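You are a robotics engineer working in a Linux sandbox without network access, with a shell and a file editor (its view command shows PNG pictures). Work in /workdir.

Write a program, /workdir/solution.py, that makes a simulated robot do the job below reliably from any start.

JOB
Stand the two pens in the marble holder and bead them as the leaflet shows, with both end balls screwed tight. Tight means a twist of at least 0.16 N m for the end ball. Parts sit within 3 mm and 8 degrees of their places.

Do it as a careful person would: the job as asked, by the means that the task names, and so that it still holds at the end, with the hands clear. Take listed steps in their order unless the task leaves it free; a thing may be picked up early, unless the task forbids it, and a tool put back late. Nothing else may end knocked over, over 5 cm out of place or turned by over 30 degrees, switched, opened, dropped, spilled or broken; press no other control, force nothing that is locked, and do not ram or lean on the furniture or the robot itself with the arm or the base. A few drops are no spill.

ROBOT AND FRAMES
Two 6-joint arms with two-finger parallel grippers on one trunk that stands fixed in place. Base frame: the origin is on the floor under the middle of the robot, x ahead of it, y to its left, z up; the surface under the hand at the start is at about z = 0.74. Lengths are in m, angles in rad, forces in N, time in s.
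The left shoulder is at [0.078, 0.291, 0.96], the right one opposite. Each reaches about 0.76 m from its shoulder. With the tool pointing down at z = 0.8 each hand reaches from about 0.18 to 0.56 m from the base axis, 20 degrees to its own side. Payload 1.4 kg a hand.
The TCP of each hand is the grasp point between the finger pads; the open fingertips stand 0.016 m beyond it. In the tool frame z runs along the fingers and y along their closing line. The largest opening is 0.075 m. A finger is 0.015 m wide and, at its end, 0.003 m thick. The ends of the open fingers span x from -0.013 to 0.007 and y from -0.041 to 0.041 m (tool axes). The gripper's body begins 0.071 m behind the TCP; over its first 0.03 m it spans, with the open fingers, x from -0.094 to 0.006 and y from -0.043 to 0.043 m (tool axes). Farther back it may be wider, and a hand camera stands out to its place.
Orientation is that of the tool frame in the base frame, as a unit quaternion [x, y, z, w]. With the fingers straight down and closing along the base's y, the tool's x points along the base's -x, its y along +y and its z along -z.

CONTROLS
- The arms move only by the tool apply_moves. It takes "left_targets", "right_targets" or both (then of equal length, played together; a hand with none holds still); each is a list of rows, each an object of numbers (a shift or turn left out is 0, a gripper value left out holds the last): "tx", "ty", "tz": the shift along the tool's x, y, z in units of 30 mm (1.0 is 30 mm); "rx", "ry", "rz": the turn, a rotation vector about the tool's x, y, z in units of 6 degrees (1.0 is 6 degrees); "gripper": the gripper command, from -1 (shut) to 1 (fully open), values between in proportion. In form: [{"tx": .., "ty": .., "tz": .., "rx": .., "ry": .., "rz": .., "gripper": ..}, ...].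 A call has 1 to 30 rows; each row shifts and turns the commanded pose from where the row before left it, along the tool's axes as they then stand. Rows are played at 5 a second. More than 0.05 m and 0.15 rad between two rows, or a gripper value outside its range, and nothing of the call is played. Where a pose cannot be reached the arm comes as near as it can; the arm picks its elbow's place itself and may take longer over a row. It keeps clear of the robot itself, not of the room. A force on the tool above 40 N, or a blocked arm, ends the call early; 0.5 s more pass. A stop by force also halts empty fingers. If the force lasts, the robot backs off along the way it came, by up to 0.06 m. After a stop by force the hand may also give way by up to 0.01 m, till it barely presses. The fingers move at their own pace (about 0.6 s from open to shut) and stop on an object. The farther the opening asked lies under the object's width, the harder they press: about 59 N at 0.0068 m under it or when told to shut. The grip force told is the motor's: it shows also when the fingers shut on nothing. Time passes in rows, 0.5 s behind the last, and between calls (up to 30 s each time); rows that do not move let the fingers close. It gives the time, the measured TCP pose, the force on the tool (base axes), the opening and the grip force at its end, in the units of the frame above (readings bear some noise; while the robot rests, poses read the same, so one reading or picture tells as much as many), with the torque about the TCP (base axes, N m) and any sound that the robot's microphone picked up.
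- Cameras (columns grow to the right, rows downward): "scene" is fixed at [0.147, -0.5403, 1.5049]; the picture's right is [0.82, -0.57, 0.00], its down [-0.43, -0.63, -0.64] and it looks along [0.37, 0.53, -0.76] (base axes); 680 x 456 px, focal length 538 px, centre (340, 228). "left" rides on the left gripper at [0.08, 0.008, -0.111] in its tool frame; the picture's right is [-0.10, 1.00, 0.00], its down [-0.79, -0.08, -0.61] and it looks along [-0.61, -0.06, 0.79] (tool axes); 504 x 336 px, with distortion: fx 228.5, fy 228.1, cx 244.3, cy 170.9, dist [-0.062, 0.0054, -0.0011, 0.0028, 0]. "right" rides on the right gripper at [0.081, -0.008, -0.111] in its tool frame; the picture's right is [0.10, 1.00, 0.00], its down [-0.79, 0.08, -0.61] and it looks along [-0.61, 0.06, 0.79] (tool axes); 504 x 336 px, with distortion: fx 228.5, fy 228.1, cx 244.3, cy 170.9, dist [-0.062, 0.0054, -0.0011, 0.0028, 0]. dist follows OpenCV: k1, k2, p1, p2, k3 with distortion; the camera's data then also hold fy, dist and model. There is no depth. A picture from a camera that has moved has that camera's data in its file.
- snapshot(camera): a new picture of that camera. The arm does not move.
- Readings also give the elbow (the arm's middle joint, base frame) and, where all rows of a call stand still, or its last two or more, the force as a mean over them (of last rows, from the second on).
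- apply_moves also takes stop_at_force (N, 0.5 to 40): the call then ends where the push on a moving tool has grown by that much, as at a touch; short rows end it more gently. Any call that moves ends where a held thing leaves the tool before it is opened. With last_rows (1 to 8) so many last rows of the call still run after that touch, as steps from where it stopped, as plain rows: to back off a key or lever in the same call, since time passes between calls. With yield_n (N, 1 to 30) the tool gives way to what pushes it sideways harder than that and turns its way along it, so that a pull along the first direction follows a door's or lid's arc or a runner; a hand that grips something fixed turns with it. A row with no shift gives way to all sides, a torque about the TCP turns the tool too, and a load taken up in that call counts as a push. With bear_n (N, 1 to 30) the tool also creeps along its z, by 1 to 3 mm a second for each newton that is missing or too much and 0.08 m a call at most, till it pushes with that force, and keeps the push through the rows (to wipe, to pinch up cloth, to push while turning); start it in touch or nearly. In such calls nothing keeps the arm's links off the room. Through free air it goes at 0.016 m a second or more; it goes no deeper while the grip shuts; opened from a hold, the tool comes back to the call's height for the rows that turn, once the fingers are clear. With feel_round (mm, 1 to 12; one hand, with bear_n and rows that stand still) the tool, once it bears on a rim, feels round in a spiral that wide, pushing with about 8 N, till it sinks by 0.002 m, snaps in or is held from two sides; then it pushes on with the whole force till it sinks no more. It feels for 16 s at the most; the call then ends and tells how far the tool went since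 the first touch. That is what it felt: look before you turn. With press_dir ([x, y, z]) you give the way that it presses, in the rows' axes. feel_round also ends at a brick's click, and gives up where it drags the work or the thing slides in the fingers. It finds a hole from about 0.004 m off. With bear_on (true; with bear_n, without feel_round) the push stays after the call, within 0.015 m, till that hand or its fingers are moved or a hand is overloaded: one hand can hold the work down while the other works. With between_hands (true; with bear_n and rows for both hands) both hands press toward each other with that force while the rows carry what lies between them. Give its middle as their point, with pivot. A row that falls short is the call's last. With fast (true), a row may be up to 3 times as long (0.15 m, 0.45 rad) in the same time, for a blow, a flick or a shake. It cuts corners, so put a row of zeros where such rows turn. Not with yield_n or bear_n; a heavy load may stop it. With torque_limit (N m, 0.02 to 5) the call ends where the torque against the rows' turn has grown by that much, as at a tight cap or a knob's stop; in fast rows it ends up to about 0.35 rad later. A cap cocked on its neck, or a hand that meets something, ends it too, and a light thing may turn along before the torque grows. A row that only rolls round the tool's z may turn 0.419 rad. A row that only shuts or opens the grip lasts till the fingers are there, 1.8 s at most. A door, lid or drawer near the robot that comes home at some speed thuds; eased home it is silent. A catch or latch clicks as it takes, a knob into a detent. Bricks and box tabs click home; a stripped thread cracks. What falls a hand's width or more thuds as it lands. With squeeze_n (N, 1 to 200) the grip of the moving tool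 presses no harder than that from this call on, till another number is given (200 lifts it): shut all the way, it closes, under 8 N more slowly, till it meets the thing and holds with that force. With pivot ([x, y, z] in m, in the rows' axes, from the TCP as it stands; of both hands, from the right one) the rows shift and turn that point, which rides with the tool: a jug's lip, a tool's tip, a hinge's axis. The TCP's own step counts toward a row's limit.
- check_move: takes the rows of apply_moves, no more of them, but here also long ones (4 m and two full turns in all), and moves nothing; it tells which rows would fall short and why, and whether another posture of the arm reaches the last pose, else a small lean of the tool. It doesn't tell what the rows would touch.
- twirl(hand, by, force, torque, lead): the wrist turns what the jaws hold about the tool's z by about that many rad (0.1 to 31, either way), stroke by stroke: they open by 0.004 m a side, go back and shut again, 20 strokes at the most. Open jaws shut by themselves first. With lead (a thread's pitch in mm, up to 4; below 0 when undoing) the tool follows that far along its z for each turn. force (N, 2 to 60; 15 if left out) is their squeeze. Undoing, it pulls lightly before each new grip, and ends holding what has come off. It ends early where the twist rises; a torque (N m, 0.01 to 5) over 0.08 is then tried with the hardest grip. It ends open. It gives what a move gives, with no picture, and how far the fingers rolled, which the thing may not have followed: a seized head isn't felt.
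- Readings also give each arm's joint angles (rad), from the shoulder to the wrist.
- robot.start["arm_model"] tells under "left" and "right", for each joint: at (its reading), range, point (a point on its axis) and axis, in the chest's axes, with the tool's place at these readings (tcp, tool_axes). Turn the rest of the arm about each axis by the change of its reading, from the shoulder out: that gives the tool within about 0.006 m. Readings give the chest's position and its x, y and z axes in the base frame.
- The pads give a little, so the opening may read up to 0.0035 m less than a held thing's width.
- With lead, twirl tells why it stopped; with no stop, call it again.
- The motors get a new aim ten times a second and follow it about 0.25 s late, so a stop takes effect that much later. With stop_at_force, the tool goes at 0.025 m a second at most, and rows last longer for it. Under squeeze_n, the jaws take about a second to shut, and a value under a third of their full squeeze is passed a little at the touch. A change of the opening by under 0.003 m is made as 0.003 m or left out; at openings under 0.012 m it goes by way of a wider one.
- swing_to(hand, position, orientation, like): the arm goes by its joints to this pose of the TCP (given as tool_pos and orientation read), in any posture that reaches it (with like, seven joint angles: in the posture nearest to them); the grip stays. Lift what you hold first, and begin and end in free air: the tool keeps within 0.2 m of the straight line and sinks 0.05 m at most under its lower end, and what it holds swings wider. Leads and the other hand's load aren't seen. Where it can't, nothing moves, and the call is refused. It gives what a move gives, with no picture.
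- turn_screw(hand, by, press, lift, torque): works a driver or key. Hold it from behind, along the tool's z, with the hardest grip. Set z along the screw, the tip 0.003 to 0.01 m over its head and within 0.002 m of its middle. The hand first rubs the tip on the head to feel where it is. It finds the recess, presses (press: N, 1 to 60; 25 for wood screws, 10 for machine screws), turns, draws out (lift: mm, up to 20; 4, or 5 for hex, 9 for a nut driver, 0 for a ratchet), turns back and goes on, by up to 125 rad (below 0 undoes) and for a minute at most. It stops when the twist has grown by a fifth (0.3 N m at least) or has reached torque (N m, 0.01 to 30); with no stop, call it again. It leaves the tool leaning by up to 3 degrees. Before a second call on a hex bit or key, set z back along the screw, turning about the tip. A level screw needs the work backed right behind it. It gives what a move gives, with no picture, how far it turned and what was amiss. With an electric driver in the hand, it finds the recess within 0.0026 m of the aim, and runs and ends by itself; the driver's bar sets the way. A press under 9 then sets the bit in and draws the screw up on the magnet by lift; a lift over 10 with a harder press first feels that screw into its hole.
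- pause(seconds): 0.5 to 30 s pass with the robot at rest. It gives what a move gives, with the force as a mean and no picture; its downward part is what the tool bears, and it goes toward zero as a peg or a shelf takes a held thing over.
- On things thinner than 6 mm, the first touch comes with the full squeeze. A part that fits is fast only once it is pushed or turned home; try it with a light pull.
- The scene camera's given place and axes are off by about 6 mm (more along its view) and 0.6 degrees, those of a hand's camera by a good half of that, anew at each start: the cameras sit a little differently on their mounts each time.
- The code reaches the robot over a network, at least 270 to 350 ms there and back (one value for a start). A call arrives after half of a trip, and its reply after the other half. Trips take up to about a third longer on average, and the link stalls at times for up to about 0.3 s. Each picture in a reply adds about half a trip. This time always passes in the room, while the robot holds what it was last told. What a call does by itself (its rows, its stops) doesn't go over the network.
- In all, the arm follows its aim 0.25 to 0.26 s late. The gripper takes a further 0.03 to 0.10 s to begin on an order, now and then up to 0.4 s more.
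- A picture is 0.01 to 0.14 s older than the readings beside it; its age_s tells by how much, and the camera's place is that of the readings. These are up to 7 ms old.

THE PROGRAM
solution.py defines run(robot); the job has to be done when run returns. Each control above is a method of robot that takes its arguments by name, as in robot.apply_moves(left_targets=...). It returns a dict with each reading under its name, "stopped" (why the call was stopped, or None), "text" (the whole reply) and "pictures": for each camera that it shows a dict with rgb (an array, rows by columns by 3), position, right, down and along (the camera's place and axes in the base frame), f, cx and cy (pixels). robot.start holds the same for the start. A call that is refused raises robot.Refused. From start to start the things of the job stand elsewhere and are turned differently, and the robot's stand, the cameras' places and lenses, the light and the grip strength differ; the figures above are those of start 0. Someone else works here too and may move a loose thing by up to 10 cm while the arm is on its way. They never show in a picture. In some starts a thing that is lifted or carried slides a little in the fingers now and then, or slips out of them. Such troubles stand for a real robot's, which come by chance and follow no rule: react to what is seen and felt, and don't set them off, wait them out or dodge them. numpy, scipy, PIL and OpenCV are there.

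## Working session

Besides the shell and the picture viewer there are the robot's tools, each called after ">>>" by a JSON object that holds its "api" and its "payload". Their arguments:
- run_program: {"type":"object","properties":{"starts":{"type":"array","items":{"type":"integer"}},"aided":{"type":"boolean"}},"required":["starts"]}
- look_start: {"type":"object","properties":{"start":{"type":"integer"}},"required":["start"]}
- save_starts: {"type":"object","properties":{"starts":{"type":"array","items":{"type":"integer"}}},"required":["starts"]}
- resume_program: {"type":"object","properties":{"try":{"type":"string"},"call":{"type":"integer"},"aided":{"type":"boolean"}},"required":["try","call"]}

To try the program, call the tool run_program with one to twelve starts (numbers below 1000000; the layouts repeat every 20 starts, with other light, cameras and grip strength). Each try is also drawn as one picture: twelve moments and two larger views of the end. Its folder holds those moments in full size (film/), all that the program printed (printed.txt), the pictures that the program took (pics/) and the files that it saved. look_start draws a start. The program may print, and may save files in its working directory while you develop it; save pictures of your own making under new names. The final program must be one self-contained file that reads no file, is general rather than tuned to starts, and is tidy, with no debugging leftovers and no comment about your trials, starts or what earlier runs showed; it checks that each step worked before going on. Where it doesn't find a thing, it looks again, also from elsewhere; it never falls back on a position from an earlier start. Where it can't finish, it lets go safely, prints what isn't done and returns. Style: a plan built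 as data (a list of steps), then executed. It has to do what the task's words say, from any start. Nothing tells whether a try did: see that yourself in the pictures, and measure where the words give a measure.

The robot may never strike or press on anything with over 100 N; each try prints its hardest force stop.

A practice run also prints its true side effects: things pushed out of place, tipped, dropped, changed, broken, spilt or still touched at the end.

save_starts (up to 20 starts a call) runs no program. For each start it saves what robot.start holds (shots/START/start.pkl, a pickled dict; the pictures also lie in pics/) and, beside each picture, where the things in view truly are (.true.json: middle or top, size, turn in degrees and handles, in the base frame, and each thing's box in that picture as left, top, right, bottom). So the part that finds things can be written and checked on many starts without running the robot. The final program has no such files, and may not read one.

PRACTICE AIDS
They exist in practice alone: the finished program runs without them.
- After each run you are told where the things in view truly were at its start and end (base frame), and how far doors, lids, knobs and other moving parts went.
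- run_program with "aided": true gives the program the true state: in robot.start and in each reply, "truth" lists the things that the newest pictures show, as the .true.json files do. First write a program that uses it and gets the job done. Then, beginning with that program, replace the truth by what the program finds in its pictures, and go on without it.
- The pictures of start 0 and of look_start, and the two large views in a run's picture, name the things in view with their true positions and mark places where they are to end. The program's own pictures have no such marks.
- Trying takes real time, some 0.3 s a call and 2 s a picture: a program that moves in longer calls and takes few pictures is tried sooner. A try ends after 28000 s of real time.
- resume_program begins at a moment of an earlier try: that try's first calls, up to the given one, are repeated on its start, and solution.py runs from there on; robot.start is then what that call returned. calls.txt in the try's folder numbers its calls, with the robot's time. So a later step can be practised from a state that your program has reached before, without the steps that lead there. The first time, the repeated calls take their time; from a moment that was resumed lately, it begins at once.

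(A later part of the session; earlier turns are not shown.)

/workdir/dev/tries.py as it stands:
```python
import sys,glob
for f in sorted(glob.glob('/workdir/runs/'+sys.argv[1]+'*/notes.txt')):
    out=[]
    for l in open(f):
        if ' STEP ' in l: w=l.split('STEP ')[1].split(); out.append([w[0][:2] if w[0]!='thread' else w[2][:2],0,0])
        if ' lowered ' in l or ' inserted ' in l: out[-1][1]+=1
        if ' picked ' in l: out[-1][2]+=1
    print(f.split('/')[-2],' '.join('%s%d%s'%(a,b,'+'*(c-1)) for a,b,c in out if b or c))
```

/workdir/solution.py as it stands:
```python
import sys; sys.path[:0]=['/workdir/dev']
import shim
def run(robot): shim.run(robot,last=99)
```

>>> {"api": "run_program", "payload": {"starts": [240,243,246,248,251,252,254,255,257,259], "aided": true}}

```text
start 240: the program ran to its end; ended at 2049 s after 1058 calls; force stops 0; side effects: none; picture: runs/058_start240/film.png
truly, at the start (base frame, m): marble pen holder middle [0.501, -0.004, 0.768], turned 142.0 degrees; beadable pen middle [0.332, -0.058, 0.758], turned -176.0 degrees; round bead middle [0.315, -0.286, 0.748], turned -178.0 degrees; disc bead middle [0.437, 0.17, 0.759], turned -95.0 degrees; melon bead middle [0.517, -0.283, 0.748], turned -86.0 degrees; disc bead middle [0.365, -0.192, 0.759], turned -90.0 degrees; round bead middle [0.452, 0.245, 0.748], turned 104.0 degrees; beadable pen middle [0.385, -0.055, 0.758], turned 4.0 degrees; round bead middle [0.337, 0.236, 0.748], turned -97.0 degrees; hexagon bead middle [0.4, -0.298, 0.748], turned -143.0 degrees; barrel bead middle [0.465, 0.107, 0.758], turned 9.0 degrees; hexagon bead middle [0.278, -0.036, 0.748], turned -119.0 degrees; end ball middle [0.301, 0.231, 0.749],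 turned 146.0 degrees; end ball middle [0.464, -0.127, 0.749], turned -136.0 degrees; pen rest middle [0.357, -0.028, 0.747], turned -87.0 degrees; spare bead middle [0.373, 0.119, 0.763], turned -95.0 degrees
truly, at the end (base frame, m): marble pen holder middle [0.501, -0.004, 0.768], turned 143.0 degrees; beadable pen middle [0.473, 0.019, 0.827], turned 19.0 degrees; round bead middle [0.474, 0.021, 0.892], turned -66.0 degrees; disc bead middle [0.474, 0.02, 0.856], turned -50.0 degrees; melon bead middle [0.474, 0.02, 0.868], turned 23.0 degrees; disc bead middle [0.474, 0.021, 0.88], turned -67.0 degrees; round bead middle [0.474, 0.02, 0.844], turned 21.0 degrees; beadable pen middle [0.53, -0.027, 0.827], turned 28.0 degrees; round bead middle [0.529, -0.027, 0.844], turned -110.0 degrees; hexagon bead middle [0.529, -0.028, 0.86], turned -46.0 degrees; barrel bead middle [0.529, -0.028, 0.876], turned 28.0 degrees; hexagon bead middle [0.529, -0.028, 0.892], turned -169.0 degrees; end ball middle [0.529, -0.029, 0.909], turned 70.0 degrees; end ball middle [0.474, 0.021, 0.909], turned -177.0 degrees; letter tile middle [0.332, -0.54, 0.769], turned -90.0 degrees; letter tile middle [0.378, -0.54, 0.769], turned -90.0 degrees
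Trouble: the pink round is no longer where it was.
Both pens stand beaded in the holder, with their end balls tight.

start 243: the program ran to its end; ended at 1968 s after 1027 calls; force stops 0; side effects: none; picture: runs/058_start243/film.png
truly, at the start (base frame, m): marble pen holder middle [0.544, -0.061, 0.768], turned -172.0 degrees; beadable pen middle [0.34, -0.069, 0.758], turned 179.0 degrees; round bead middle [0.283, -0.168, 0.748], turned -23.0 degrees; disc bead middle [0.425, 0.118, 0.759], turned -90.0 degrees; melon bead middle [0.383, -0.312, 0.758], turned -152.0 degrees; disc bead middle [0.404, -0.278, 0.759], turned -93.0 degrees; round bead middle [0.519, 0.157, 0.748], turned -106.0 degrees; beadable pen middle [0.394, -0.071, 0.758], turned -1.0 degrees; round bead middle [0.306, 0.154, 0.748], turned 36.0 degrees; hexagon bead middle [0.498, -0.203, 0.748], turned -78.0 degrees; hexagon bead middle [0.401, -0.203, 0.748], turned -103.0 degrees; end ball middle [0.305, 0.076, 0.749], turned 93.0 degrees; end ball middle [0.304, -0.11, 0.749], turned 137.0 degrees; spare bead middle [0.365, 0.062, 0.763], turned -90.0 degrees; pen rest middle [0.368, -0.041, 0.747], turned -92.0 degrees; bead board middle [0.455, 0.09, 0.751], turned -90.0 degrees
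truly, at the end (base frame, m): marble pen holder middle [0.544, -0.06, 0.768], turned -171.0 degrees; beadable pen middle [0.58, -0.054, 0.827], turned -57.0 degrees; round bead middle [0.58, -0.054, 0.892], turned -75.0 degrees; disc bead middle [0.58, -0.054, 0.856], turned -41.0 degrees; melon bead middle [0.58, -0.054, 0.868], turned -33.0 degrees; disc bead middle [0.58, -0.054, 0.88], turned 22.0 degrees; round bead middle [0.58, -0.054, 0.844], turned -137.0 degrees; beadable pen middle [0.509, -0.065, 0.827], turned 55.0 degrees; round bead middle [0.509, -0.064, 0.844], turned 18.0 degrees; hexagon bead middle [0.509, -0.064, 0.86], turned 17.0 degrees; barrel bead middle [0.51, -0.064, 0.876], turned 166.0 degrees; hexagon bead middle [0.509, -0.063, 0.892], turned -36.0 degrees; end ball middle [0.51, -0.063, 0.909], turned 7.0 degrees; end ball middle [0.58, -0.054, 0.909], turned 53.0 degrees; letter tile middle [0.332, -0.59, 0.769], turned -90.0 degrees; letter tile middle [0.378, -0.59, 0.769], turned -90.0 degrees
Both pens stand beaded in the holder, with their end balls tight.

start 246: the program ran to its end; ended at 2868 s after 1622 calls; force stops 0; side effects: none; picture: runs/058_start246/film.png
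truly, at the start (base frame, m): marble pen holder middle [0.576, -0.003, 0.768], turned -84.0 degrees; beadable pen middle [0.37, 0.016, 0.758], turned -170.0 degrees; round bead middle [0.483, 0.054, 0.748], turned 75.0 degrees; disc bead middle [0.555, 0.242, 0.759], turned -98.0 degrees; melon bead middle [0.496, -0.006, 0.748], turned 43.0 degrees; disc bead middle [0.361, -0.146, 0.759], turned -80.0 degrees; round bead middle [0.59, 0.273, 0.748], turned -161.0 degrees; beadable pen middle [0.423, 0.025, 0.758], turned 10.0 degrees; round bead middle [0.578, 0.189, 0.758], turned -24.0 degrees; hexagon bead middle [0.376, -0.286, 0.748], turned 65.0 degrees; barrel bead middle [0.412, 0.296, 0.748], turned -167.0 degrees; hexagon bead middle [0.509, -0.084, 0.748], turned -18.0 degrees; end ball middle [0.347, 0.249, 0.749], turned 57.0 degrees; end ball middle [0.439, -0.139, 0.759], turned -160.0 degrees; letter tile middle [0.382, -0.49, 0.769], turned -90.0 degrees; letter tile middle [0.428, -0.49, 0.769], turned -90.0 degrees
truly, at the end (base frame, m): marble pen holder middle [0.575, -0.002, 0.768], turned -85.0 degrees; beadable pen middle [0.571, 0.034, 0.827], turned -71.0 degrees; round bead middle [0.572, 0.033, 0.844], turned 119.0 degrees; disc bead middle [0.571, 0.033, 0.856], turned 137.0 degrees; melon bead middle [0.572, 0.033, 0.868], turned 56.0 degrees; disc bead middle [0.572, 0.033, 0.88], turned -25.0 degrees; round bead middle [0.571, 0.032, 0.892], turned 8.0 degrees; beadable pen middle [0.578, -0.038, 0.827], turned 32.0 degrees; round bead middle [0.577, -0.038, 0.844], turned -8.0 degrees; hexagon bead middle [0.577, -0.038, 0.86], turned 45.0 degrees; barrel bead middle [0.577, -0.039, 0.876], turned -152.0 degrees; hexagon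 bead middle [0.577, -0.039, 0.892], turned -105.0 degrees; end ball middle [0.578, -0.039, 0.909], turned 4.0 degrees; end ball middle [0.572, 0.033, 0.909], turned 82.0 degrees; letter tile middle [0.382, -0.49, 0.769], turned -90.0 degrees; letter tile middle [0.428, -0.49, 0.769], turned -90.0 degrees
Trouble: the white disc is no longer where it was.
Trouble: the white disc does not go onto the rod.
Trouble: the purple pen's end ball is not where it was.
Both pens stand beaded in the holder, with their end balls tight.

start 248: the program ran to its end; ended at 2118 s after 1127 calls; force stops 0; side effects: none; picture: runs/058_start248/film.png
truly, at the start (base frame, m): marble pen holder middle [0.577, 0.052, 0.768], turned 150.0 degrees; beadable pen middle [0.386, 0.084, 0.758], turned 158.0 degrees; round bead middle [0.525, -0.059, 0.748], turned 78.0 degrees; disc bead middle [0.484, 0.277, 0.759], turned -89.0 degrees; melon bead middle [0.323, -0.082, 0.748], turned 176.0 degrees; disc bead middle [0.43, -0.096, 0.759], turned -88.0 degrees; round bead middle [0.551, 0.173, 0.748], turned 178.0 degrees; beadable pen middle [0.435, 0.063, 0.758], turned -22.0 degrees; round bead middle [0.334, 0.272, 0.748], turned -165.0 degrees; hexagon bead middle [0.397, -0.217, 0.748], turned 101.0 degrees; barrel bead middle [0.42, 0.311, 0.748], turned -144.0 degrees; hexagon bead middle [0.579, -0.215, 0.748], turned -117.0 degrees; end ball middle [0.535, 0.334, 0.749], turned -70.0 degrees; end ball middle [0.595, -0.057, 0.749], turned 41.0 degrees; spare bead middle [0.425, 0.221, 0.763], turned -89.0 degrees; letter tile middle [0.382, -0.44, 0.769], turned -90.0 degrees
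truly, at the end (base frame, m): marble pen holder middle [0.577, 0.053, 0.768], turned 150.0 degrees; beadable pen middle [0.545, 0.071, 0.827], turned -56.0 degrees; round bead middle [0.545, 0.071, 0.892], turned 54.0 degrees; disc bead middle [0.545, 0.071, 0.88], turned -57.0 degrees; melon bead middle [0.545, 0.071, 0.868], turned -85.0 degrees; disc bead middle [0.545, 0.071, 0.856], turned -18.0 degrees; round bead middle [0.545, 0.071, 0.844], turned 127.0 degrees; beadable pen middle [0.609, 0.036, 0.827], turned -91.0 degrees; round bead middle [0.609, 0.037, 0.844], turned -147.0 degrees; hexagon bead middle [0.609, 0.038, 0.86], turned 135.0 degrees; barrel bead middle [0.609, 0.038, 0.876], turned -105.0 degrees; hexagon bead middle [0.609, 0.038, 0.892], turned -85.0 degrees; end ball middle [0.609, 0.039, 0.909], turned -58.0 degrees; end ball middle [0.545, 0.071, 0.909], turned -32.0 degrees; letter tile middle [0.382, -0.44, 0.769], turned -90.0 degrees; letter tile middle [0.428, -0.44, 0.769], turned -90.0 degrees
Trouble: the pink round is no longer where it was.
Both pens stand beaded in the holder, with their end balls tight.

start 251: the program ran to its end; ended at 2255 s after 1201 calls; force stops 0; side effects: none; picture: runs/058_start251/film.png
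truly, at the start (base frame, m): marble pen holder middle [0.525, -0.013, 0.768], turned -73.0 degrees; beadable pen middle [0.252, -0.011, 0.758], turned -178.0 degrees; round bead middle [0.503, -0.195, 0.758], turned 94.0 degrees; disc bead middle [0.396, 0.242, 0.759], turned -100.0 degrees; melon bead middle [0.391, -0.095, 0.748], turned 142.0 degrees; disc bead middle [0.315, -0.142, 0.759], turned -90.0 degrees; round bead middle [0.245, 0.105, 0.748], turned -144.0 degrees; beadable pen middle [0.305, -0.01, 0.758], turned 3.0 degrees; round bead middle [0.387, 0.282, 0.748], turned 148.0 degrees; hexagon bead middle [0.435, -0.028, 0.748], turned 83.0 degrees; barrel bead middle [0.436, 0.105, 0.748], turned -70.0 degrees; hexagon bead middle [0.592, -0.113, 0.75], turned -50.0 degrees; end ball middle [0.268, 0.263, 0.749], turned 60.0 degrees; end ball middle [0.393, -0.256, 0.749], turned -178.0 degrees; spare bead middle [0.327, 0.198, 0.763], turned -100.0 degrees; letter tile middle [0.282, -0.49, 0.769], turned -90.0 degrees
truly, at the end (base frame, m): marble pen holder middle [0.526, -0.013, 0.768], turned -74.0 degrees; beadable pen middle [0.516, 0.02, 0.827], turned -77.0 degrees; round bead middle [0.516, 0.02, 0.844], turned 128.0 degrees; disc bead middle [0.516, 0.019, 0.88], turned -88.0 degrees; melon bead middle [0.516, 0.019, 0.868], turned -177.0 degrees; disc bead middle [0.516, 0.02, 0.856], turned -8.0 degrees; round bead middle [0.516, 0.019, 0.892], turned -99.0 degrees; beadable pen middle [0.535, -0.048, 0.827], turned 12.0 degrees; round bead middle [0.535, -0.048, 0.844], turned 172.0 degrees; hexagon bead middle [0.535, -0.048, 0.86], turned 178.0 degrees; barrel bead middle [0.535, -0.048, 0.876], turned 18.0 degrees; hexagon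 bead middle [0.535, -0.048, 0.892], turned -35.0 degrees; end ball middle [0.535, -0.048, 0.909], turned 58.0 degrees; end ball middle [0.516, 0.019, 0.909], turned -116.0 degrees; letter tile middle [0.328, -0.49, 0.769], turned -90.0 degrees; letter tile middle [0.374, -0.49, 0.769], turned -90.0 degrees
Trouble: the yellow hexagon is no longer where it was.
Both pens stand beaded in the holder, with their end balls tight.

start 252: the program ran to its end; ended at 1968 s after 1067 calls; force stops 0; side effects: none; picture: runs/058_start252/film.png
truly, at the start (base frame, m): marble pen holder middle [0.436, -0.062, 0.768], turned -48.0 degrees; beadable pen middle [0.238, -0.055, 0.758], turned 179.0 degrees; round bead middle [0.343, -0.015, 0.748], turned -155.0 degrees; disc bead middle [0.305, 0.163, 0.759], turned -93.0 degrees; melon bead middle [0.351, -0.308, 0.748], turned 51.0 degrees; disc bead middle [0.255, -0.191, 0.759], turned -87.0 degrees; round bead middle [0.348, 0.216, 0.748], turned 162.0 degrees; beadable pen middle [0.291, -0.057, 0.758], turned -1.0 degrees; round bead middle [0.351, 0.081, 0.758], turned 9.0 degrees; hexagon bead middle [0.302, -0.305, 0.748], turned 10.0 degrees; barrel bead middle [0.492, 0.082, 0.748], turned -137.0 degrees; hexagon bead middle [0.176, -0.198, 0.748], turned -154.0 degrees; end ball middle [0.303, 0.216, 0.749], turned 34.0 degrees; end ball middle [0.356, -0.209, 0.759], turned 92.0 degrees; spare bead middle [0.241, 0.11, 0.763], turned -93.0 degrees; bead board middle [0.333, 0.133, 0.751], turned -93.0 degrees
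truly, at the end (base frame, m): marble pen holder middle [0.436, -0.062, 0.768], turned -48.0 degrees; beadable pen middle [0.413, -0.035, 0.827], turned -96.0 degrees; round bead middle [0.414, -0.035, 0.844], turned -109.0 degrees; disc bead middle [0.414, -0.036, 0.88], turned -117.0 degrees; melon bead middle [0.414, -0.035, 0.868], turned 159.0 degrees; disc bead middle [0.414, -0.035, 0.856], turned -7.0 degrees; round bead middle [0.414, -0.036, 0.892], turned -170.0 degrees; beadable pen middle [0.461, -0.088, 0.827], turned -6.0 degrees; round bead middle [0.462, -0.088, 0.844], turned 3.0 degrees; hexagon bead middle [0.462, -0.088, 0.86], turned 108.0 degrees; barrel bead middle [0.463, -0.088, 0.876], turned -135.0 degrees; hexagon bead middle [0.463, -0.088, 0.892], turned -11.0 degrees; end ball middle [0.463, -0.087, 0.909], turned -19.0 degrees; end ball middle [0.414, -0.036, 0.909], turned 15.0 degrees; letter tile middle [0.324, -0.54, 0.769], turned -90.0 degrees; letter tile middle [0.37, -0.54, 0.769], turned -90.0 degrees
Both pens stand beaded in the holder, with their end balls tight.

start 254: the program ran to its end; ended at 1861 s after 973 calls; force stops 0; side effects: none; picture: runs/058_start254/film.png
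truly, at the start (base frame, m): marble pen holder middle [0.491, 0.083, 0.768], turned -46.0 degrees; beadable pen middle [0.301, 0.065, 0.758], turned 179.0 degrees; round bead middle [0.251, -0.097, 0.748], turned -168.0 degrees; disc bead middle [0.389, 0.257, 0.759], turned -86.0 degrees; melon bead middle [0.554, -0.039, 0.748], turned 171.0 degrees; disc bead middle [0.315, -0.092, 0.759], turned -90.0 degrees; round bead middle [0.383, 0.338, 0.748], turned -129.0 degrees; beadable pen middle [0.355, 0.063, 0.758], turned -1.0 degrees; round bead middle [0.268, 0.221, 0.748], turned 48.0 degrees; hexagon bead middle [0.27, -0.218, 0.748], turned 27.0 degrees; barrel bead middle [0.25, 0.081, 0.748], turned 9.0 degrees; hexagon bead middle [0.494, -0.047, 0.748], turned 161.0 degrees; end ball middle [0.256, 0.292, 0.749], turned -40.0 degrees; end ball middle [0.426, -0.192, 0.749], turned 27.0 degrees; letter tile middle [0.282, -0.44, 0.769], turned -90.0 degrees; letter tile middle [0.328, -0.44, 0.769], turned -90.0 degrees
truly, at the end (base frame, m): marble pen holder middle [0.491, 0.084, 0.768], turned -46.0 degrees; beadable pen middle [0.466, 0.11, 0.827], turned -48.0 degrees; round bead middle [0.467, 0.111, 0.892], turned -96.0 degrees; disc bead middle [0.467, 0.111, 0.856], turned -40.0 degrees; melon bead middle [0.467, 0.111, 0.868], turned 110.0 degrees; disc bead middle [0.467, 0.111, 0.88], turned 1.0 degrees; round bead middle [0.466, 0.111, 0.844], turned -50.0 degrees; beadable pen middle [0.516, 0.058, 0.827], turned 19.0 degrees; round bead middle [0.516, 0.058, 0.844], turned 121.0 degrees; hexagon bead middle [0.516, 0.058, 0.86], turned 100.0 degrees; barrel bead middle [0.516, 0.058, 0.876], turned 102.0 degrees; hexagon bead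 middle [0.517, 0.058, 0.892], turned -169.0 degrees; end ball middle [0.516, 0.057, 0.909], turned -35.0 degrees; end ball middle [0.467, 0.111, 0.909], turned -39.0 degrees; letter tile middle [0.282, -0.44, 0.769], turned -90.0 degrees; letter tile middle [0.328, -0.44, 0.769], turned -90.0 degrees
Both pens stand beaded in the holder, with their end balls tight.

start 255: the program ran to its end; ended at 1991 s after 996 calls; force stops 0; side effects: none; picture: runs/058_start255/film.png
truly, at the start (base frame, m): marble pen holder middle [0.409, 0.103, 0.768], turned 165.0 degrees; beadable pen middle [0.243, 0.059, 0.758], turned -179.0 degrees; round bead middle [0.329, -0.202, 0.748], turned -45.0 degrees; disc bead middle [0.365, 0.272, 0.759], turned -99.0 degrees; melon bead middle [0.203, -0.068, 0.748], turned -79.0 degrees; disc bead middle [0.291, -0.079, 0.759], turned -88.0 degrees; round bead middle [0.202, 0.044, 0.748], turned 85.0 degrees; beadable pen middle [0.297, 0.059, 0.758], turned 1.0 degrees; round bead middle [0.22, 0.3, 0.748], turned 94.0 degrees; hexagon bead middle [0.393, -0.219, 0.748], turned -14.0 degrees; barrel bead middle [0.404, 0.259, 0.758], turned 148.0 degrees; hexagon bead middle [0.338, 0.024, 0.748], turned 165.0 degrees; end ball middle [0.243, 0.169, 0.749], turned -10.0 degrees; end ball middle [0.435, -0.042, 0.749], turned 151.0 degrees; bead board middle [0.382, -0.104, 0.751], turned -88.0 degrees; spare bead middle [0.297, 0.226, 0.763], turned -99.0 degrees
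truly, at the end (base frame, m): marble pen holder middle [0.408, 0.103, 0.768], turned 165.0 degrees; beadable pen middle [0.375, 0.113, 0.827], turned -12.0 degrees; round bead middle [0.376, 0.114, 0.892], turned -73.0 degrees; disc bead middle [0.375, 0.113, 0.856], turned -76.0 degrees; melon bead middle [0.375, 0.113, 0.868], turned 3.0 degrees; disc bead middle [0.376, 0.113, 0.88], turned -46.0 degrees; round bead middle [0.375, 0.113, 0.844], turned -177.0 degrees; beadable pen middle [0.444, 0.093, 0.827], turned -74.0 degrees; round bead middle [0.445, 0.093, 0.844], turned -21.0 degrees; hexagon bead middle [0.445, 0.093, 0.86], turned 13.0 degrees; barrel bead middle [0.446, 0.094, 0.876], turned 105.0 degrees; hexagon bead middle [0.446, 0.094, 0.892], turned -179.0 degrees; end ball middle [0.446, 0.094, 0.909], turned 41.0 degrees; end ball middle [0.376, 0.114, 0.909], turned 32.0 degrees; letter tile middle [0.278, -0.44, 0.769], turned -90.0 degrees; letter tile middle [0.324, -0.44, 0.769], turned -90.0 degrees
Both pens stand beaded in the holder, with their end balls tight.

start 257: the program ran to its end; ended at 2197 s after 1155 calls; force stops 0; side effects: none; picture: runs/058_start257/film.png
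truly, at the start (base frame, m): marble pen holder middle [0.491, -0.057, 0.768], turned -77.0 degrees; beadable pen middle [0.3, -0.045, 0.758], turned 178.0 degrees; round bead middle [0.353, -0.364, 0.748], turned 109.0 degrees; disc bead middle [0.488, 0.113, 0.759], turned -92.0 degrees; melon bead middle [0.399, -0.346, 0.748], turned 126.0 degrees; disc bead middle [0.365, -0.224, 0.759], turned -95.0 degrees; round bead middle [0.449, 0.097, 0.758], turned -127.0 degrees; beadable pen middle [0.353, -0.048, 0.758], turned -2.0 degrees; round bead middle [0.293, 0.178, 0.748], turned -13.0 degrees; hexagon bead middle [0.295, -0.206, 0.748], turned -84.0 degrees; barrel bead middle [0.554, 0.166, 0.748], turned 146.0 degrees; hexagon bead middle [0.46, -0.402, 0.748], turned -133.0 degrees; end ball middle [0.606, 0.074, 0.759], turned -165.0 degrees; end ball middle [0.578, -0.039, 0.749], turned 116.0 degrees; pen rest middle [0.328, -0.018, 0.747], turned -93.0 degrees; spare bead middle [0.426, 0.058, 0.763], turned -92.0 degrees
truly, at the end (base frame, m): marble pen holder middle [0.491, -0.056, 0.768], turned -77.0 degrees; beadable pen middle [0.483, -0.022, 0.827], turned -82.0 degrees; round bead middle [0.483, -0.023, 0.892], turned -151.0 degrees; disc bead middle [0.483, -0.022, 0.856], turned -117.0 degrees; melon bead middle [0.483, -0.023, 0.868], turned -132.0 degrees; disc bead middle [0.483, -0.023, 0.88], turned -21.0 degrees; round bead middle [0.483, -0.022, 0.844], turned -132.0 degrees; beadable pen middle [0.5, -0.092, 0.827], turned -39.0 degrees; round bead middle [0.5, -0.091, 0.844], turned -55.0 degrees; hexagon bead middle [0.5, -0.091, 0.86], turned -15.0 degrees; barrel bead middle [0.5, -0.091, 0.876], turned 159.0 degrees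; hexagon bead middle [0.5, -0.091, 0.892], turned -30.0 degrees; end ball middle [0.5, -0.092, 0.909], turned 99.0 degrees; end ball middle [0.483, -0.022, 0.909], turned 21.0 degrees; letter tile middle [0.332, -0.59, 0.769], turned -90.0 degrees; letter tile middle [0.378, -0.59, 0.769], turned -90.0 degrees
Both pens stand beaded in the holder, with their end balls tight.

start 259: the program ran to its end; ended at 2306 s after 1281 calls; force stops 0; side effects: none; picture: runs/058_start259/film.png
truly, at the start (base frame, m): marble pen holder middle [0.609, -0.064, 0.768], turned -137.0 degrees; beadable pen middle [0.393, -0.091, 0.758], turned -179.0 degrees; round bead middle [0.37, -0.372, 0.748], turned 59.0 degrees; disc bead middle [0.446, 0.135, 0.759], turned -84.0 degrees; melon bead middle [0.637, -0.304, 0.758], turned 91.0 degrees; disc bead middle [0.454, -0.254, 0.759], turned -92.0 degrees; round bead middle [0.328, 0.117, 0.748], turned -6.0 degrees; beadable pen middle [0.447, -0.091, 0.758], turned 1.0 degrees; round bead middle [0.686, 0.125, 0.749], turned -81.0 degrees; hexagon bead middle [0.413, -0.294, 0.748], turned 116.0 degrees; barrel bead middle [0.493, -0.027, 0.748], turned -139.0 degrees; hexagon bead middle [0.588, -0.162, 0.748], turned 72.0 degrees; end ball middle [0.353, -0.055, 0.749], turned -78.0 degrees; end ball middle [0.574, -0.282, 0.759], turned -115.0 degrees; spare bead middle [0.393, 0.073, 0.763], turned -84.0 degrees; letter tile middle [0.382, -0.59, 0.769], turned -90.0 degrees
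truly, at the end (base frame, m): marble pen holder middle [0.608, -0.064, 0.768], turned -137.0 degrees; beadable pen middle [0.635, -0.039, 0.827], turned 42.0 degrees; round bead middle [0.636, -0.039, 0.892], turned 164.0 degrees; disc bead middle [0.636, -0.038, 0.88], turned -57.0 degrees; melon bead middle [0.636, -0.039, 0.868], turned 95.0 degrees; disc bead middle [0.636, -0.039, 0.856], turned 0.0 degrees; round bead middle [0.636, -0.039, 0.844], turned -12.0 degrees; beadable pen middle [0.582, -0.089, 0.827], turned 70.0 degrees; round bead middle [0.581, -0.089, 0.844], turned -71.0 degrees; hexagon bead middle [0.581, -0.089, 0.86], turned 174.0 degrees; barrel bead middle [0.581, -0.089, 0.876], turned -51.0 degrees; hexagon bead middle [0.581, -0.089, 0.892], turned 97.0 degrees; end ball middle [0.582, -0.089, 0.909], turned -16.0 degrees; end ball middle [0.637, -0.038, 0.909], turned -70.0 degrees; letter tile middle [0.382, -0.59, 0.769], turned -90.0 degrees; letter tile middle [0.428, -0.59, 0.769], turned -90.0 degrees
Both pens stand beaded in the holder, with their end balls tight.
```

```bash
cd /workdir/dev; ls; python3 tries.py 058; ls /workdir/src; wc -l /workdir/src/*
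```

```text
__pycache__
aik.py
build.py
cal0.py
cal_0.pkl
cal_14.pkl
cal_15.pkl
cal_7.pkl
cases.py
choose.py
ck.py
collect.py
data.py
devlog.py
e1.py
e2.py
e3.py
e4.py
e5.py
e6.py
ed.py
fake.py
final.py
fing.py
go.sh
gt.py
hyst.py
last.py
lib.py
mont.py
pics.py
probe.py
probe2.py
probe3.py
probe4.py
prog.py
prog045.py
replay.py
selfc.py
selfc2.py
shim.py
shots.py
showlog.py
survey0.py
sv.py
sweep.py
t1.py
t10.py
t100.py
t101.py
t102.py
t103.py
t104.py
t105.py
t106.py
t107.py
t108.py
t109.py
t11.py
t110.py
t111.py
t112.py
t113.py
t114.py
t115.py
t116.py
t117.py
t118.py
t12.py
t13.py
t14.py
t15.py
t16.py
t17.py
t18.py
t19.py
t2.py
t20.py
t21.py
t22.py
t23.py
t24.py
t25.py
t26.py
t27.py
t28.py
t29.py
t3.py
t30.py
t31.py
t32.py
t33.py
t34.py
t35.py
t36.py
t37.py
t38.py
t39.py
t4.py
t40.py
t41.py
t42.py
t43.py
t44.py
t45.py
t46.py
t47.py
t48.py
t49.py
t5.py
t50.py
t51.py
t52.py
t53.py
t54.py
t55.py
t56.py
t57.py
t58.py
t59.py
t6.py
t60.py
t61.py
t62.py
t63.py
t64.py
t65.py
t66.py
t67.py
t68.py
t69.py
t7.py
t70.py
t71.py
t72.py
t73.py
t74.py
t75.py
t76.py
t77.py
t78.py
t79.py
t8.py
t80.py
t81.py
t82.py
t83.py
t84.py
t85.py
t86.py
t87.py
t90.py
t91.py
t92.py
t93.py
t94.py
t95.py
t96.py
t97.py
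t98.py
tips.py
tr.py
tries.py
tt.py
xb.py
xb2.py
zoom.py
058_start240 st1 st1 pi1 wh1 gr1 wh1 pi1 te1 ye2 br1 or1 en1 en1
058_start243 st1 st1 pi1 wh1 gr1 wh1 pi1 te1 ye1 br1 or1 en1 en1
058_start246 st2 st1 pi1 wh9 wh1 gr1 wh1 pi1 te1 ye3 br1 or1 en1 en1
058_start248 st1 st1 pi1 wh1 gr1 wh1 pi2 te1 ye1 br2 or1 en1 en1
058_start251 st1 st1 pi1 wh3 gr1 wh1 pi1 te1 ye1 br1 or1++ en2 en1
058_start252 st1 st1 pi1 wh1 gr1 wh1 pi1 te2 ye1 br1 or1 en1 en2
058_start254 st1 st1 pi1 wh1 gr1 wh1 pi1 te1 ye1 br1 or1 en1 en2
058_start255 st1 st1 pi1 wh1 gr2 wh1 pi1 te1 ye1 br1 or1 en1 en1
058_start257 st1 st1 pi1 wh1 gr1 wh1 pi1 te1 ye1 br1 or1 en2 en2
058_start259 st1 st1 pi1 wh1 gr1 wh1 pi1 te7+ ye1 br2 or1 en1 en1
__pycache__
p1_core.py
p2a_view.py
p2b_maps.py
p3_calib.py
p4_scene.py
p5_plan.py
p6_look.py
p7_hands.py
p8_job.py
      0 /workdir/src/__pycache__
    495 /workdir/src/p1_core.py
    186 /workdir/src/p2a_view.py
    128 /workdir/src/p2b_maps.py
     97 /workdir/src/p3_calib.py
    664 /workdir/src/p4_scene.py
    465 /workdir/src/p5_plan.py
    234 /workdir/src/p6_look.py
    505 /workdir/src/p7_hands.py
    221 /workdir/src/p8_job.py
   2995 totalwc: /workdir/src/__pycache__: Is a directory
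```

```bash
cd /workdir; ls; ls -d */058* 2>/dev/null; cat dev/final.py
```

```text
dev
pics
runs
shots
solution.py
src
start0
tmp
runs/058_start240
runs/058_start243
runs/058_start246
runs/058_start248
runs/058_start251
runs/058_start252
runs/058_start254
runs/058_start255
runs/058_start257
runs/058_start259
"builds the self-contained solution.py: the sources without their notes"
import ast,build
src=build.source(); lines=src.split('\n'); drop=set()
for node in ast.walk(ast.parse(src)):
    if isinstance(node,ast.Expr) and isinstance(node.value,ast.Call) and getattr(node.value.func,'id','')=='note': drop|=set(range(node.lineno-1,node.end_lineno))
    if isinstance(node,ast.FunctionDef) and node.name=='note': drop|=set(range(node.lineno-3,node.end_lineno))
out='\n'.join(l for i,l in enumerate(lines) if i not in drop)
tree=ast.parse(out); assert 'note(' not in out.replace('note_mount(','')
# names that are set or imported but never used
used={n.id for n in ast.walk(tree) if isinstance(n,ast.Name) and isinstance(n.ctx,ast.Load)}|{n.attr for n in ast.walk(tree) if isinstance(n,ast.Attribute) and isinstance(n.ctx,ast.Load)}
for n in ast.walk(tree):
    if isinstance(n,(ast.FunctionDef,ast.ClassDef)) and n.name not in used and not n.name.startswith('__') and n.name!='run': print('unused def',n.name)
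    if isinstance(n,ast.alias) and (n.asname or n.name) not in used: print('unused import',n.name)
    if isinstance(n,ast.Attribute) and isinstance(n.ctx,ast.Store) and n.attr not in used: print('unused attr',n.attr)
    if isinstance(n,ast.FunctionDef):
        loads={m.id for m in ast.walk(n) if isinstance(m,ast.Name) and isinstance(m.ctx,ast.Load)}
        for m in ast.walk(n):
            name=m.id if isinstance(m,ast.Name) and isinstance(m.ctx,ast.Store) else m.arg if isinstance(m,ast.arg) else None
            if name and name not in loads and not name.startswith('_') and name!='self': print('unused in',n.name,name)
for n in tree.body:
    for m in ast.walk(n) if isinstance(n,ast.Assign) else ():
        if isinstance(m,ast.Name) and isinstance(m.ctx,ast.Store) and m.id not in used and m.id!='_': print('unused const',m.id)
import builtins
stored={n.id for n in ast.walk(tree) if isinstance(n,ast.Name) and isinstance(n.ctx,ast.Store)}|{n.arg for n in ast.walk(tree) if isinstance(n,ast.arg)}|{n.name for n in ast.walk(tree) if isinstance(n,(ast.FunctionDef,ast.ClassDef,ast.ExceptHandler))}|{n.asname or n.name for n in ast.walk(tree) if isinstance(n,ast.alias)}
print('undefined',{n.id for n in ast.walk(tree) if isinstance(n,ast.Name)}-stored-set(dir(builtins)))
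print('lines',out.count('\n'),'long',[i+1 for i,l in enumerate(out.split('\n')) if len(l)>120])
open('/workdir/solution.py','w').write(out)
```

```bash
cd /workdir/runs/058_start246; ls | head -30; cat printed.txt | head -20; grep -n "" notes.txt | cut -c1-200 | sed -n 1,220p
```

```text
calls.txt
case0055.pk
case0057.pk
case0072.pk
case0076.pk
case0078.pk
case0082.pk
case0092.pk
case0094.pk
case0098.pk
case0103.pk
case0115.pk
case0117.pk
case0127.pk
case0129.pk
case0132.pk
case0138.pk
case0150.pk
case0152.pk
case0161.pk
case0162.pk
case0165.pk
case0166.pk
case0168.pk
case0169.pk
case0171.pk
case0172.pk
case0179.pk
case0180.pk
case0183.pk
Trouble: the white disc is no longer where it was.
Trouble: the white disc does not go onto the rod.
Trouble: the purple pen's end ball is not where it was.
Both pens stand beaded in the holder, with their end balls tight.
1:0 0 CHECKPOINT 0 cpu 0
2:0 0 STEP survey
3:44 77 holder [0.6 -0 -1.5] 0.262 0.207 0.163 0.133
4:44 77 gold 0.758 0.541 [0.292 0.332] [0.294 0.487] 0.915 [0.372 0.014 0.758]
5:44 77 gold 0.745 0.256 [0.206 0.139] [0.207 0.144] 0.341 [0.358 -0.24 0.745]
6:44 77 purple 0.758 0.648 [0.343 0.384] [0.347 0.591] 0.921 [0.425 0.024 0.758]
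7:44 77 beads [('pink round', [0.4, 1.7, 7.1]), ('pink round', [0.4, 1.7, 7.1]), ('white disc', [1.4, 4.6, 17.9]), ('white disc', [1.4, 4.6, 17.9]), ('green melon', [1.5, 27.8, 29.6]), ('teal round', 
8:44 77 holder [0.6 -0 -1.5] 0.282 0.179 0.183 0.146 0.281
9:44 77 beads [('pink round', [0.4, 1.5, 6.7]), ('pink round', [0.4, 1.5, 6.7]), ('white disc', [0.6, 4.2, 20.9]), ('white disc', [0.6, 4.2, 20.9]), ('green melon', [1.2, 29.4, 36.0]), ('teal round', 
10:44 77 survey 0.268 14 [17, 2, 9, 8, 18, 8, 9, 8, 17, 13, 8, 10, 11, 6]
11:44 77 CHECKPOINT 1 cpu 26
12:44 77 STEP check_holder
13:46 107 track [-0.3 -0.9 6.3] 0.433
14:46 107 CHECKPOINT 2 cpu 26
15:46 107 STEP find_hidden
16:46 107 CHECKPOINT 3 cpu 26
17:46 107 STEP bring_holder_in_reach
18:46 107 hardship 3.49
19:46 107 CHECKPOINT 4 cpu 27
20:46 107 STEP clear_the_way
21:46 107 CHECKPOINT 5 cpu 32
22:46 107 STEP stand gold 1
23:51 123 gold 0.758 0.58 [0.483 0.447] [0.483 0.8] 0.951 [0.371 0.016 0.758]
24:51 123 fetch 0.348 None
25:55 130 pen fit 0.404
26:57 133 pen fit 0.415
27:68 147 picked gold left [-1 0 5.1] 2.1
28:68 147 watched 0.281 0 -51.3 3
29:72 160 held pen [-0.046 0.057 0.997] 0.527
30:72 160 watched 0.294 0 -71.5 2
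31:76 172 held pen [0.012 -0.052 0.999] 0.488
32:76 172 watched 2.32 0 -71.5 4
33:78 176 track [0.1 -0.6 -5.9] 0.396
34:78 176 pen right 1 0.603
35:79 180 across (array([-0.95,  0.3 ,  0.  ]), np.float64(-1.6)) [-0.396 0.918 0]
36:82 183 track [-0.4 0.9 -6.3] 0.322
37:82 183 pen right 2.96 0.516
38:82 183 line up [1.3 -2.1 1.2]
39:85 188 stopped stopped in row 6 (left hand): the force on the tool changed by as much as was asked; the commanded pose now lies on the row's line, as far along as the tool got
40:86 190 stopped stopped in row 3 (left hand): the force on the tool changed by as much as was asked; the commanded pose now lies on the row's line, as far along as the tool got
41:86 190 inserted 18.7 [1.7 2.4 -2]
42:88 193 watched 0.281 0 -51.2 3
43:92 204 held pen [0.007 -0 1] 0.523
44:92 204 watched 3.7 0 -51.2 1
45:94 208 track [-0.7 -1.3 -6.3] 0.446
46:94 208 pen right 2.37 0.604
47:95 212 across (array([-0.95,  0.3 ,  0.  ]), np.float64(-2.4)) [-0.637 0.771 0]
48:98 215 track [-0.6 1.1 8.2] 0.296
49:98 215 pen right 3.59 0.542
50:98 215 line up [3 -0.1 -0.9]
51:100 220 inserted 0.00335 [-1.9 -0.1 1.6]
52:103 223 confirm right [1] False
53:103 223 CHECKPOINT 6 cpu 34
54:103 223 STEP stand purple -1
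55:110 241 purple 0.758 0.662 [0.464 0.493] [0.472 0.803] 0.927 [0.426 0.024 0.758]
56:110 241 purple 0.745 0.452 [0.308 0.327] [0.308 0.696] 0.488 [0.43 0.036 0.745]
57:110 241 fetch 0.347 None
58:115 252 pen fit 0.488
59:117 255 pen fit 0.483
60:123 264 picked purple right [-0.8 0 4.7] 2.2
61:123 264 watched 0.501 0 38.9 4
62:127 278 held pen [0.034 0.022 0.999] 0.415
63:127 278 watched 3.37 0 38.9 3
64:129 282 track [-0.4 2.5 -19.2] 0.312
65:129 282 pen left 4.57 0.494
66:130 287 across (array([ 0.13,  0.99, -0.  ]), np.float64(-2.3)) [0.827 0.562 -0]
67:132 288 track [-0.8 1.5 -10.8] 0.287
68:132 288 pen left 2.58 0.546
69:132 288 line up [-2.1 -1 -0.6]
70:135 295 inserted 0.985 [-3.1 -1.1 1.2]
71:138 298 confirm left [1] False
72:138 298 CHECKPOINT 7 cpu 36
73:138 298 STEP thread gold pink round 0
74:145 317 examined pink round [0.485 0.052 0.747] [0 0 1] 0.185 2
75:145 317 fetch 0.181 None
76:158 344 picked pink round left [1.6 -0 12.3] 15.9
77:158 344 watched 0.412 0 -60.1 4
78:161 352 rod left -0.137 0.34 [nan]
79:162 352 rod right 2.75 0.474 [1]
80:166 356 bead pink round left 1 0.574 1 [0.149 -0.044 0.449]
81:166 356 rod left 0.384 0.416 [1]
82:166 356 hand [-1.5 0.6 -0.4] 0.938 [1.3 -2.2 -0.2]
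83:166 356 rod right 0.701 0.479 [1]
84:166 356 line up [-1.6 3.7 1.4]
85:169 359 bead pink round left 1 0.579 1 [0.05 -0.093 0.45]
86:169 359 rod left 2.88 0.415 [1]
87:169 359 hand [-2.1 0.8 -1.6] 0.984 [1.2 -2 -0]
88:169 359 rod right 0.0408 0.473 [1]
89:169 359 line up [2.5 2.2 0.3]
90:172 361 bead pink round left 1 0.577 1 [-0.007 -0.142 0.523]
91:172 361 rod left 1.63 0.414 [1]
92:172 361 hand [-0.813 0.325 0.25] 0.998 [0.8 -1.4 -0.5]
93:172 361 rod right 1.32 0.464 [1]
94:172 361 line up [-1 -0.6 -1.3]
95:177 368 before [-0.3 0.2 -5.4] [0.499 -0.867 0]
96:178 370 lowered 2 [0.5 -0.1 2.4] [0.5 -0.1 -34]
97:179 370 bead pink round left 1 0.57 1 [0.173 -0.009 0.378]
98:179 370 rod left 2.04 0.495 [1]
99:179 370 through left -0.111
100:180 370 hand [-2 0.8 -0.2] 0.952 [1.2 -2.1 -0.1]
101:180 370 rod right -0.072 0.466 [1]
102:180 370 through right -0.342
103:183 373 bead pink round left 1 0.579 1 [0.213 -0.007 0.45]
104:183 373 rod left -2.64 0.493 [1]
105:183 373 through left 0.263
106:191 382 confirm right [1 1] False
107:191 382 CHECKPOINT 8 cpu 38
108:191 382 STEP thread gold white disc 1
109:197 394 examined white disc [0.557 0.241 0.76] [0 0 1] 0.0276 2
110:197 394 fetch 0.0942 None
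111:203 403 PRINT Trouble: the white disc is no longer where it was.
112:203 403 STEP thread gold white disc 1
113:208 416 track [-0.7 -0 -14] 0.441
114:208 416 hardship 3.52
115:214 432 examined white disc [0.557 0.24 0.76] [0 0 1] 0.0795 2
116:214 432 fetch 0.0946 None
117:228 454 picked white disc left [1.9 -0 9.7] 15.4
118:228 454 watched 0.408 0.286 -70.2 4
119:231 465 rod left -1.06 0.416 [nan 1]
120:232 465 rod right 4.2 0.532 [1 1]
121:236 469 bead white disc left 1 0.315 1 [1.5 0.1 1.5]
122:236 469 rod left -1.35 0.43 [1 1]
123:236 469 hand [-0.2 0.3 -1.1] 0.581 [0.6 -1.7 0.3]
124:236 469 rod right 3.68 0.535 [1 1]
125:236 469 line up [-4.3 4.4 -1.2]
126:240 473 bead white disc left 1 0.317 1 [0.9 -0 1.4]
127:240 473 rod left 0.744 0.457 [1 1]
128:240 473 hand [0.1 0.1 -1.7] 0.537 [0.8 -2.3 0.2]
129:240 473 rod right 3.85 0.537 [1 1]
130:240 473 line up [1.9 2.8 -0.7]
131:243 475 bead white disc left 1 0.318 1 [1 0 1.3]
132:243 475 rod left 0.773 0.457 [1 1]
133:243 475 hand [-0.118 0.16 -0.359] 0.505 [1 -2.7 -0.3]
134:243 475 rod right 3.71 0.552 [1 1]
135:243 475 line up [-0.1 0.5 -1.7]
136:245 478 before [0.3 0.2 -5.1] [0.339 -0.941 0]
137:246 480 stopped stopped in row 1 (left hand): the force on the tool changed by as much as was asked; the commanded pose now lies on the row's line, as far along as the tool got
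138:246 480 lowered 29.2 [-0.9 0.9 -0.4] [-0.1 -0 -6.8]
139:248 483 again -1.04 [3.3 -0.3 1.6] [-0.9 0.6 -37]
140:249 483 bead white disc left 1 0.316 1 [4.4 1.3 0.7]
141:249 483 rod left -0.667 0.507 [1 1]
142:249 483 through left -4.61
143:250 483 hand [-0.7 0.3 -2] 0.508 [0.9 -2.5 0.7]
144:250 483 rod right 4.41 0.535 [1 1]
145:250 483 through right -0.58
146:254 487 bead white disc left 1 0.317 1 [-0.4 -0.5 1.4]
147:254 487 rod left -1.61 0.444 [1 1]
148:254 487 hand [-0.11 0.076 0.328] 0.509 [1.1 -3 -0.1]
149:254 487 rod right 6.4 0.53 [1 1]
150:254 487 line up [-2.5 2.2 -0.1]
151:258 491 bead white disc left 1 0.314 1 [0.9 -0.1 1.4]
152:258 491 rod left 0.0432 0.465 [1 1]
153:258 491 hand [-0.061 0.127 -0.625] 0.539 [1 -2.9 0]
154:258 491 rod right 6.31 0.523 [1 1]
155:258 491 line up [-0.1 -0.4 -1.1]
156:261 495 before [-0.2 -0 -5.8] [0.339 -0.941 0]
157:262 497 stopped stopped in row 4 (left hand): the force on the tool changed by as much as was asked; the commanded pose now lies on the row's line, as far along as the tool got
158:263 498 stopped stopped in row 3 (left hand): the force on the tool changed by as much as was asked; the commanded pose now lies on the row's line, as far along as the tool got
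159:264 500 stopped stopped in row 2 (left hand): the force on the tool changed by as much as was asked; the commanded pose now lies on the row's line, as far along as the tool got
160:264 500 lowered 9.04 [0.5 0.8 0.6] [2.1 -1.7 -27]
161:265 500 bead white disc left 1 0.297 1 [4 1.4 -0.5]
162:265 500 rod left -0.115 0.48 [1 1]
163:265 500 through left -5.25
164:266 500 hand [-0.298 0.215 -0.822] 0.544 [1 -2.7 0.1]
165:266 500 rod right 5.03 0.544 [1 1]
166:266 500 through right 1.23
167:270 504 bead white disc left 1 0.314 1 [0.7 -0.1 1.3]
168:270 504 rod left -0.6 0.447 [1 1]
169:270 504 hand [0.193 -0.086 -0.957] 0.538 [1.1 -3 0]
170:270 504 rod right 6.89 0.533 [1 1]
171:270 504 line up [-1.2 -0.3 -0.6]
172:276 512 before [1.6 -0.8 -2.1] [0.339 -0.941 0]
173:277 513 stopped stopped in row 2 (left hand): the force on the tool changed by as much as was asked; the commanded pose now lies on the row's line, as far along as the tool got
174:277 513 lowered 34.1 [-3 0.8 -0.7] [1.6 -0.8 -1.9]
175:278 516 again -0.51 [7.1 -2.8 1.1] [0.7 -1.7 -36.5]
176:279 516 bead white disc left 1 0.324 1 [4.3 1.3 0.7]
177:279 516 rod left -1.17 0.511 [1 1]
178:279 516 through left -4.85
179:280 516 hand [-0.3 0.1 -1.3] 0.522 [1 -2.7 0.3]
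180:280 516 rod right 4.77 0.546 [1 1]
181:280 516 through right -0.556
182:285 521 bead white disc left 1 0.31 1 [0.4 -0.3 1.7]
183:285 521 rod left -1.42 0.46 [1 1]
184:285 521 hand [0.128 -0.055 -0.62] 0.586 [0.8 -2.1 -0.1]
185:285 521 rod right 6.92 0.537 [1 1]
186:285 521 line up [0.836 -0.501 -0.753]
187:287 524 before [-0.8 1 -5.3] [0.339 -0.941 0]
188:288 526 stopped stopped in row 2 (left hand): the force on the tool changed by as much as was asked; the commanded pose now lies on the row's line, as far along as the tool got
189:288 526 lowered 28.8 [-1.2 -0.3 -1.6] [-0.7 -0 -7.2]
190:289 528 stopped stopped in row 4 (left hand): the force on the tool changed by as much as was asked; the commanded pose now lies on the row's line, as far along as the tool got
191:289 528 again 25.1 [-4.2 2.1 -1.5] [4.7 -6.1 -10.9]
192:292 530 bead white disc left 1 0.304 1 [-1 -0.7 1.7]
193:292 530 rod left -0.696 0.475 [1 1]
194:292 530 hand [-0.427 0.455 -0.458] 0.559 [1 -2.9 -0]
195:292 530 rod right 1.38 0.541 [1 1]
196:292 530 line up [3.9 -4.3 0.3]
197:295 532 bead white disc left 1 0.304 1 [0.1 -0.4 1.8]
198:295 532 rod left -0.629 0.459 [1 1]
199:295 532 hand [-0.565 0.596 -0.197] 0.534 [0.9 -2.4 -0.3]
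200:295 532 rod right 1.27 0.54 [1 1]
201:295 532 line up [-0.9 -2 -0]
202:298 534 bead white disc left 1 0.302 1 [0.2 -0.4 1.7]
203:298 534 rod left 0 0.459 [1 1]
204:298 534 hand [-0.4 0.5 -1.5] 0.544 [0.9 -2.5 0.1]
205:298 534 rod right 1.24 0.542 [1 1]
206:298 534 line up [0.8 0.8 1.9]
207:302 540 before [1.2 0.5 -5.7] [0.339 -0.941 0]
208:303 541 stopped stopped in row 2 (left hand): the force on the tool changed by as much as was asked; the commanded pose now lies on the row's line, as far along as the tool got
209:303 541 lowered 27.8 [-3.5 0.9 -1.4] [1.2 -0 -8.2]
210:304 543 again 1.83 [-7.5 1.1 -2.6] [2 0.8 -34.2]
211:305 543 bead white disc left 1 0.313 1 [4.4 1.2 1]
212:305 543 rod left 1.97 0.504 [1 1]
213:305 543 through left -4.86
214:306 543 hand [0.3 -0.6 -1.7] 0.507 [0.7 -2 0.2]
215:306 543 rod right 1.39 0.58 [1 1]
216:306 543 through right 0.478
217:310 548 bead white disc left 1 0.317 1 [-1.2 -0.8 1.7]
218:310 548 rod left 0.355 0.458 [1 1]
219:310 548 hand [0.3 -0.2 -1.2] 0.562 [0.9 -2.5 0.1]
220:310 548 rod right 2.44 0.54 [1 1]
```

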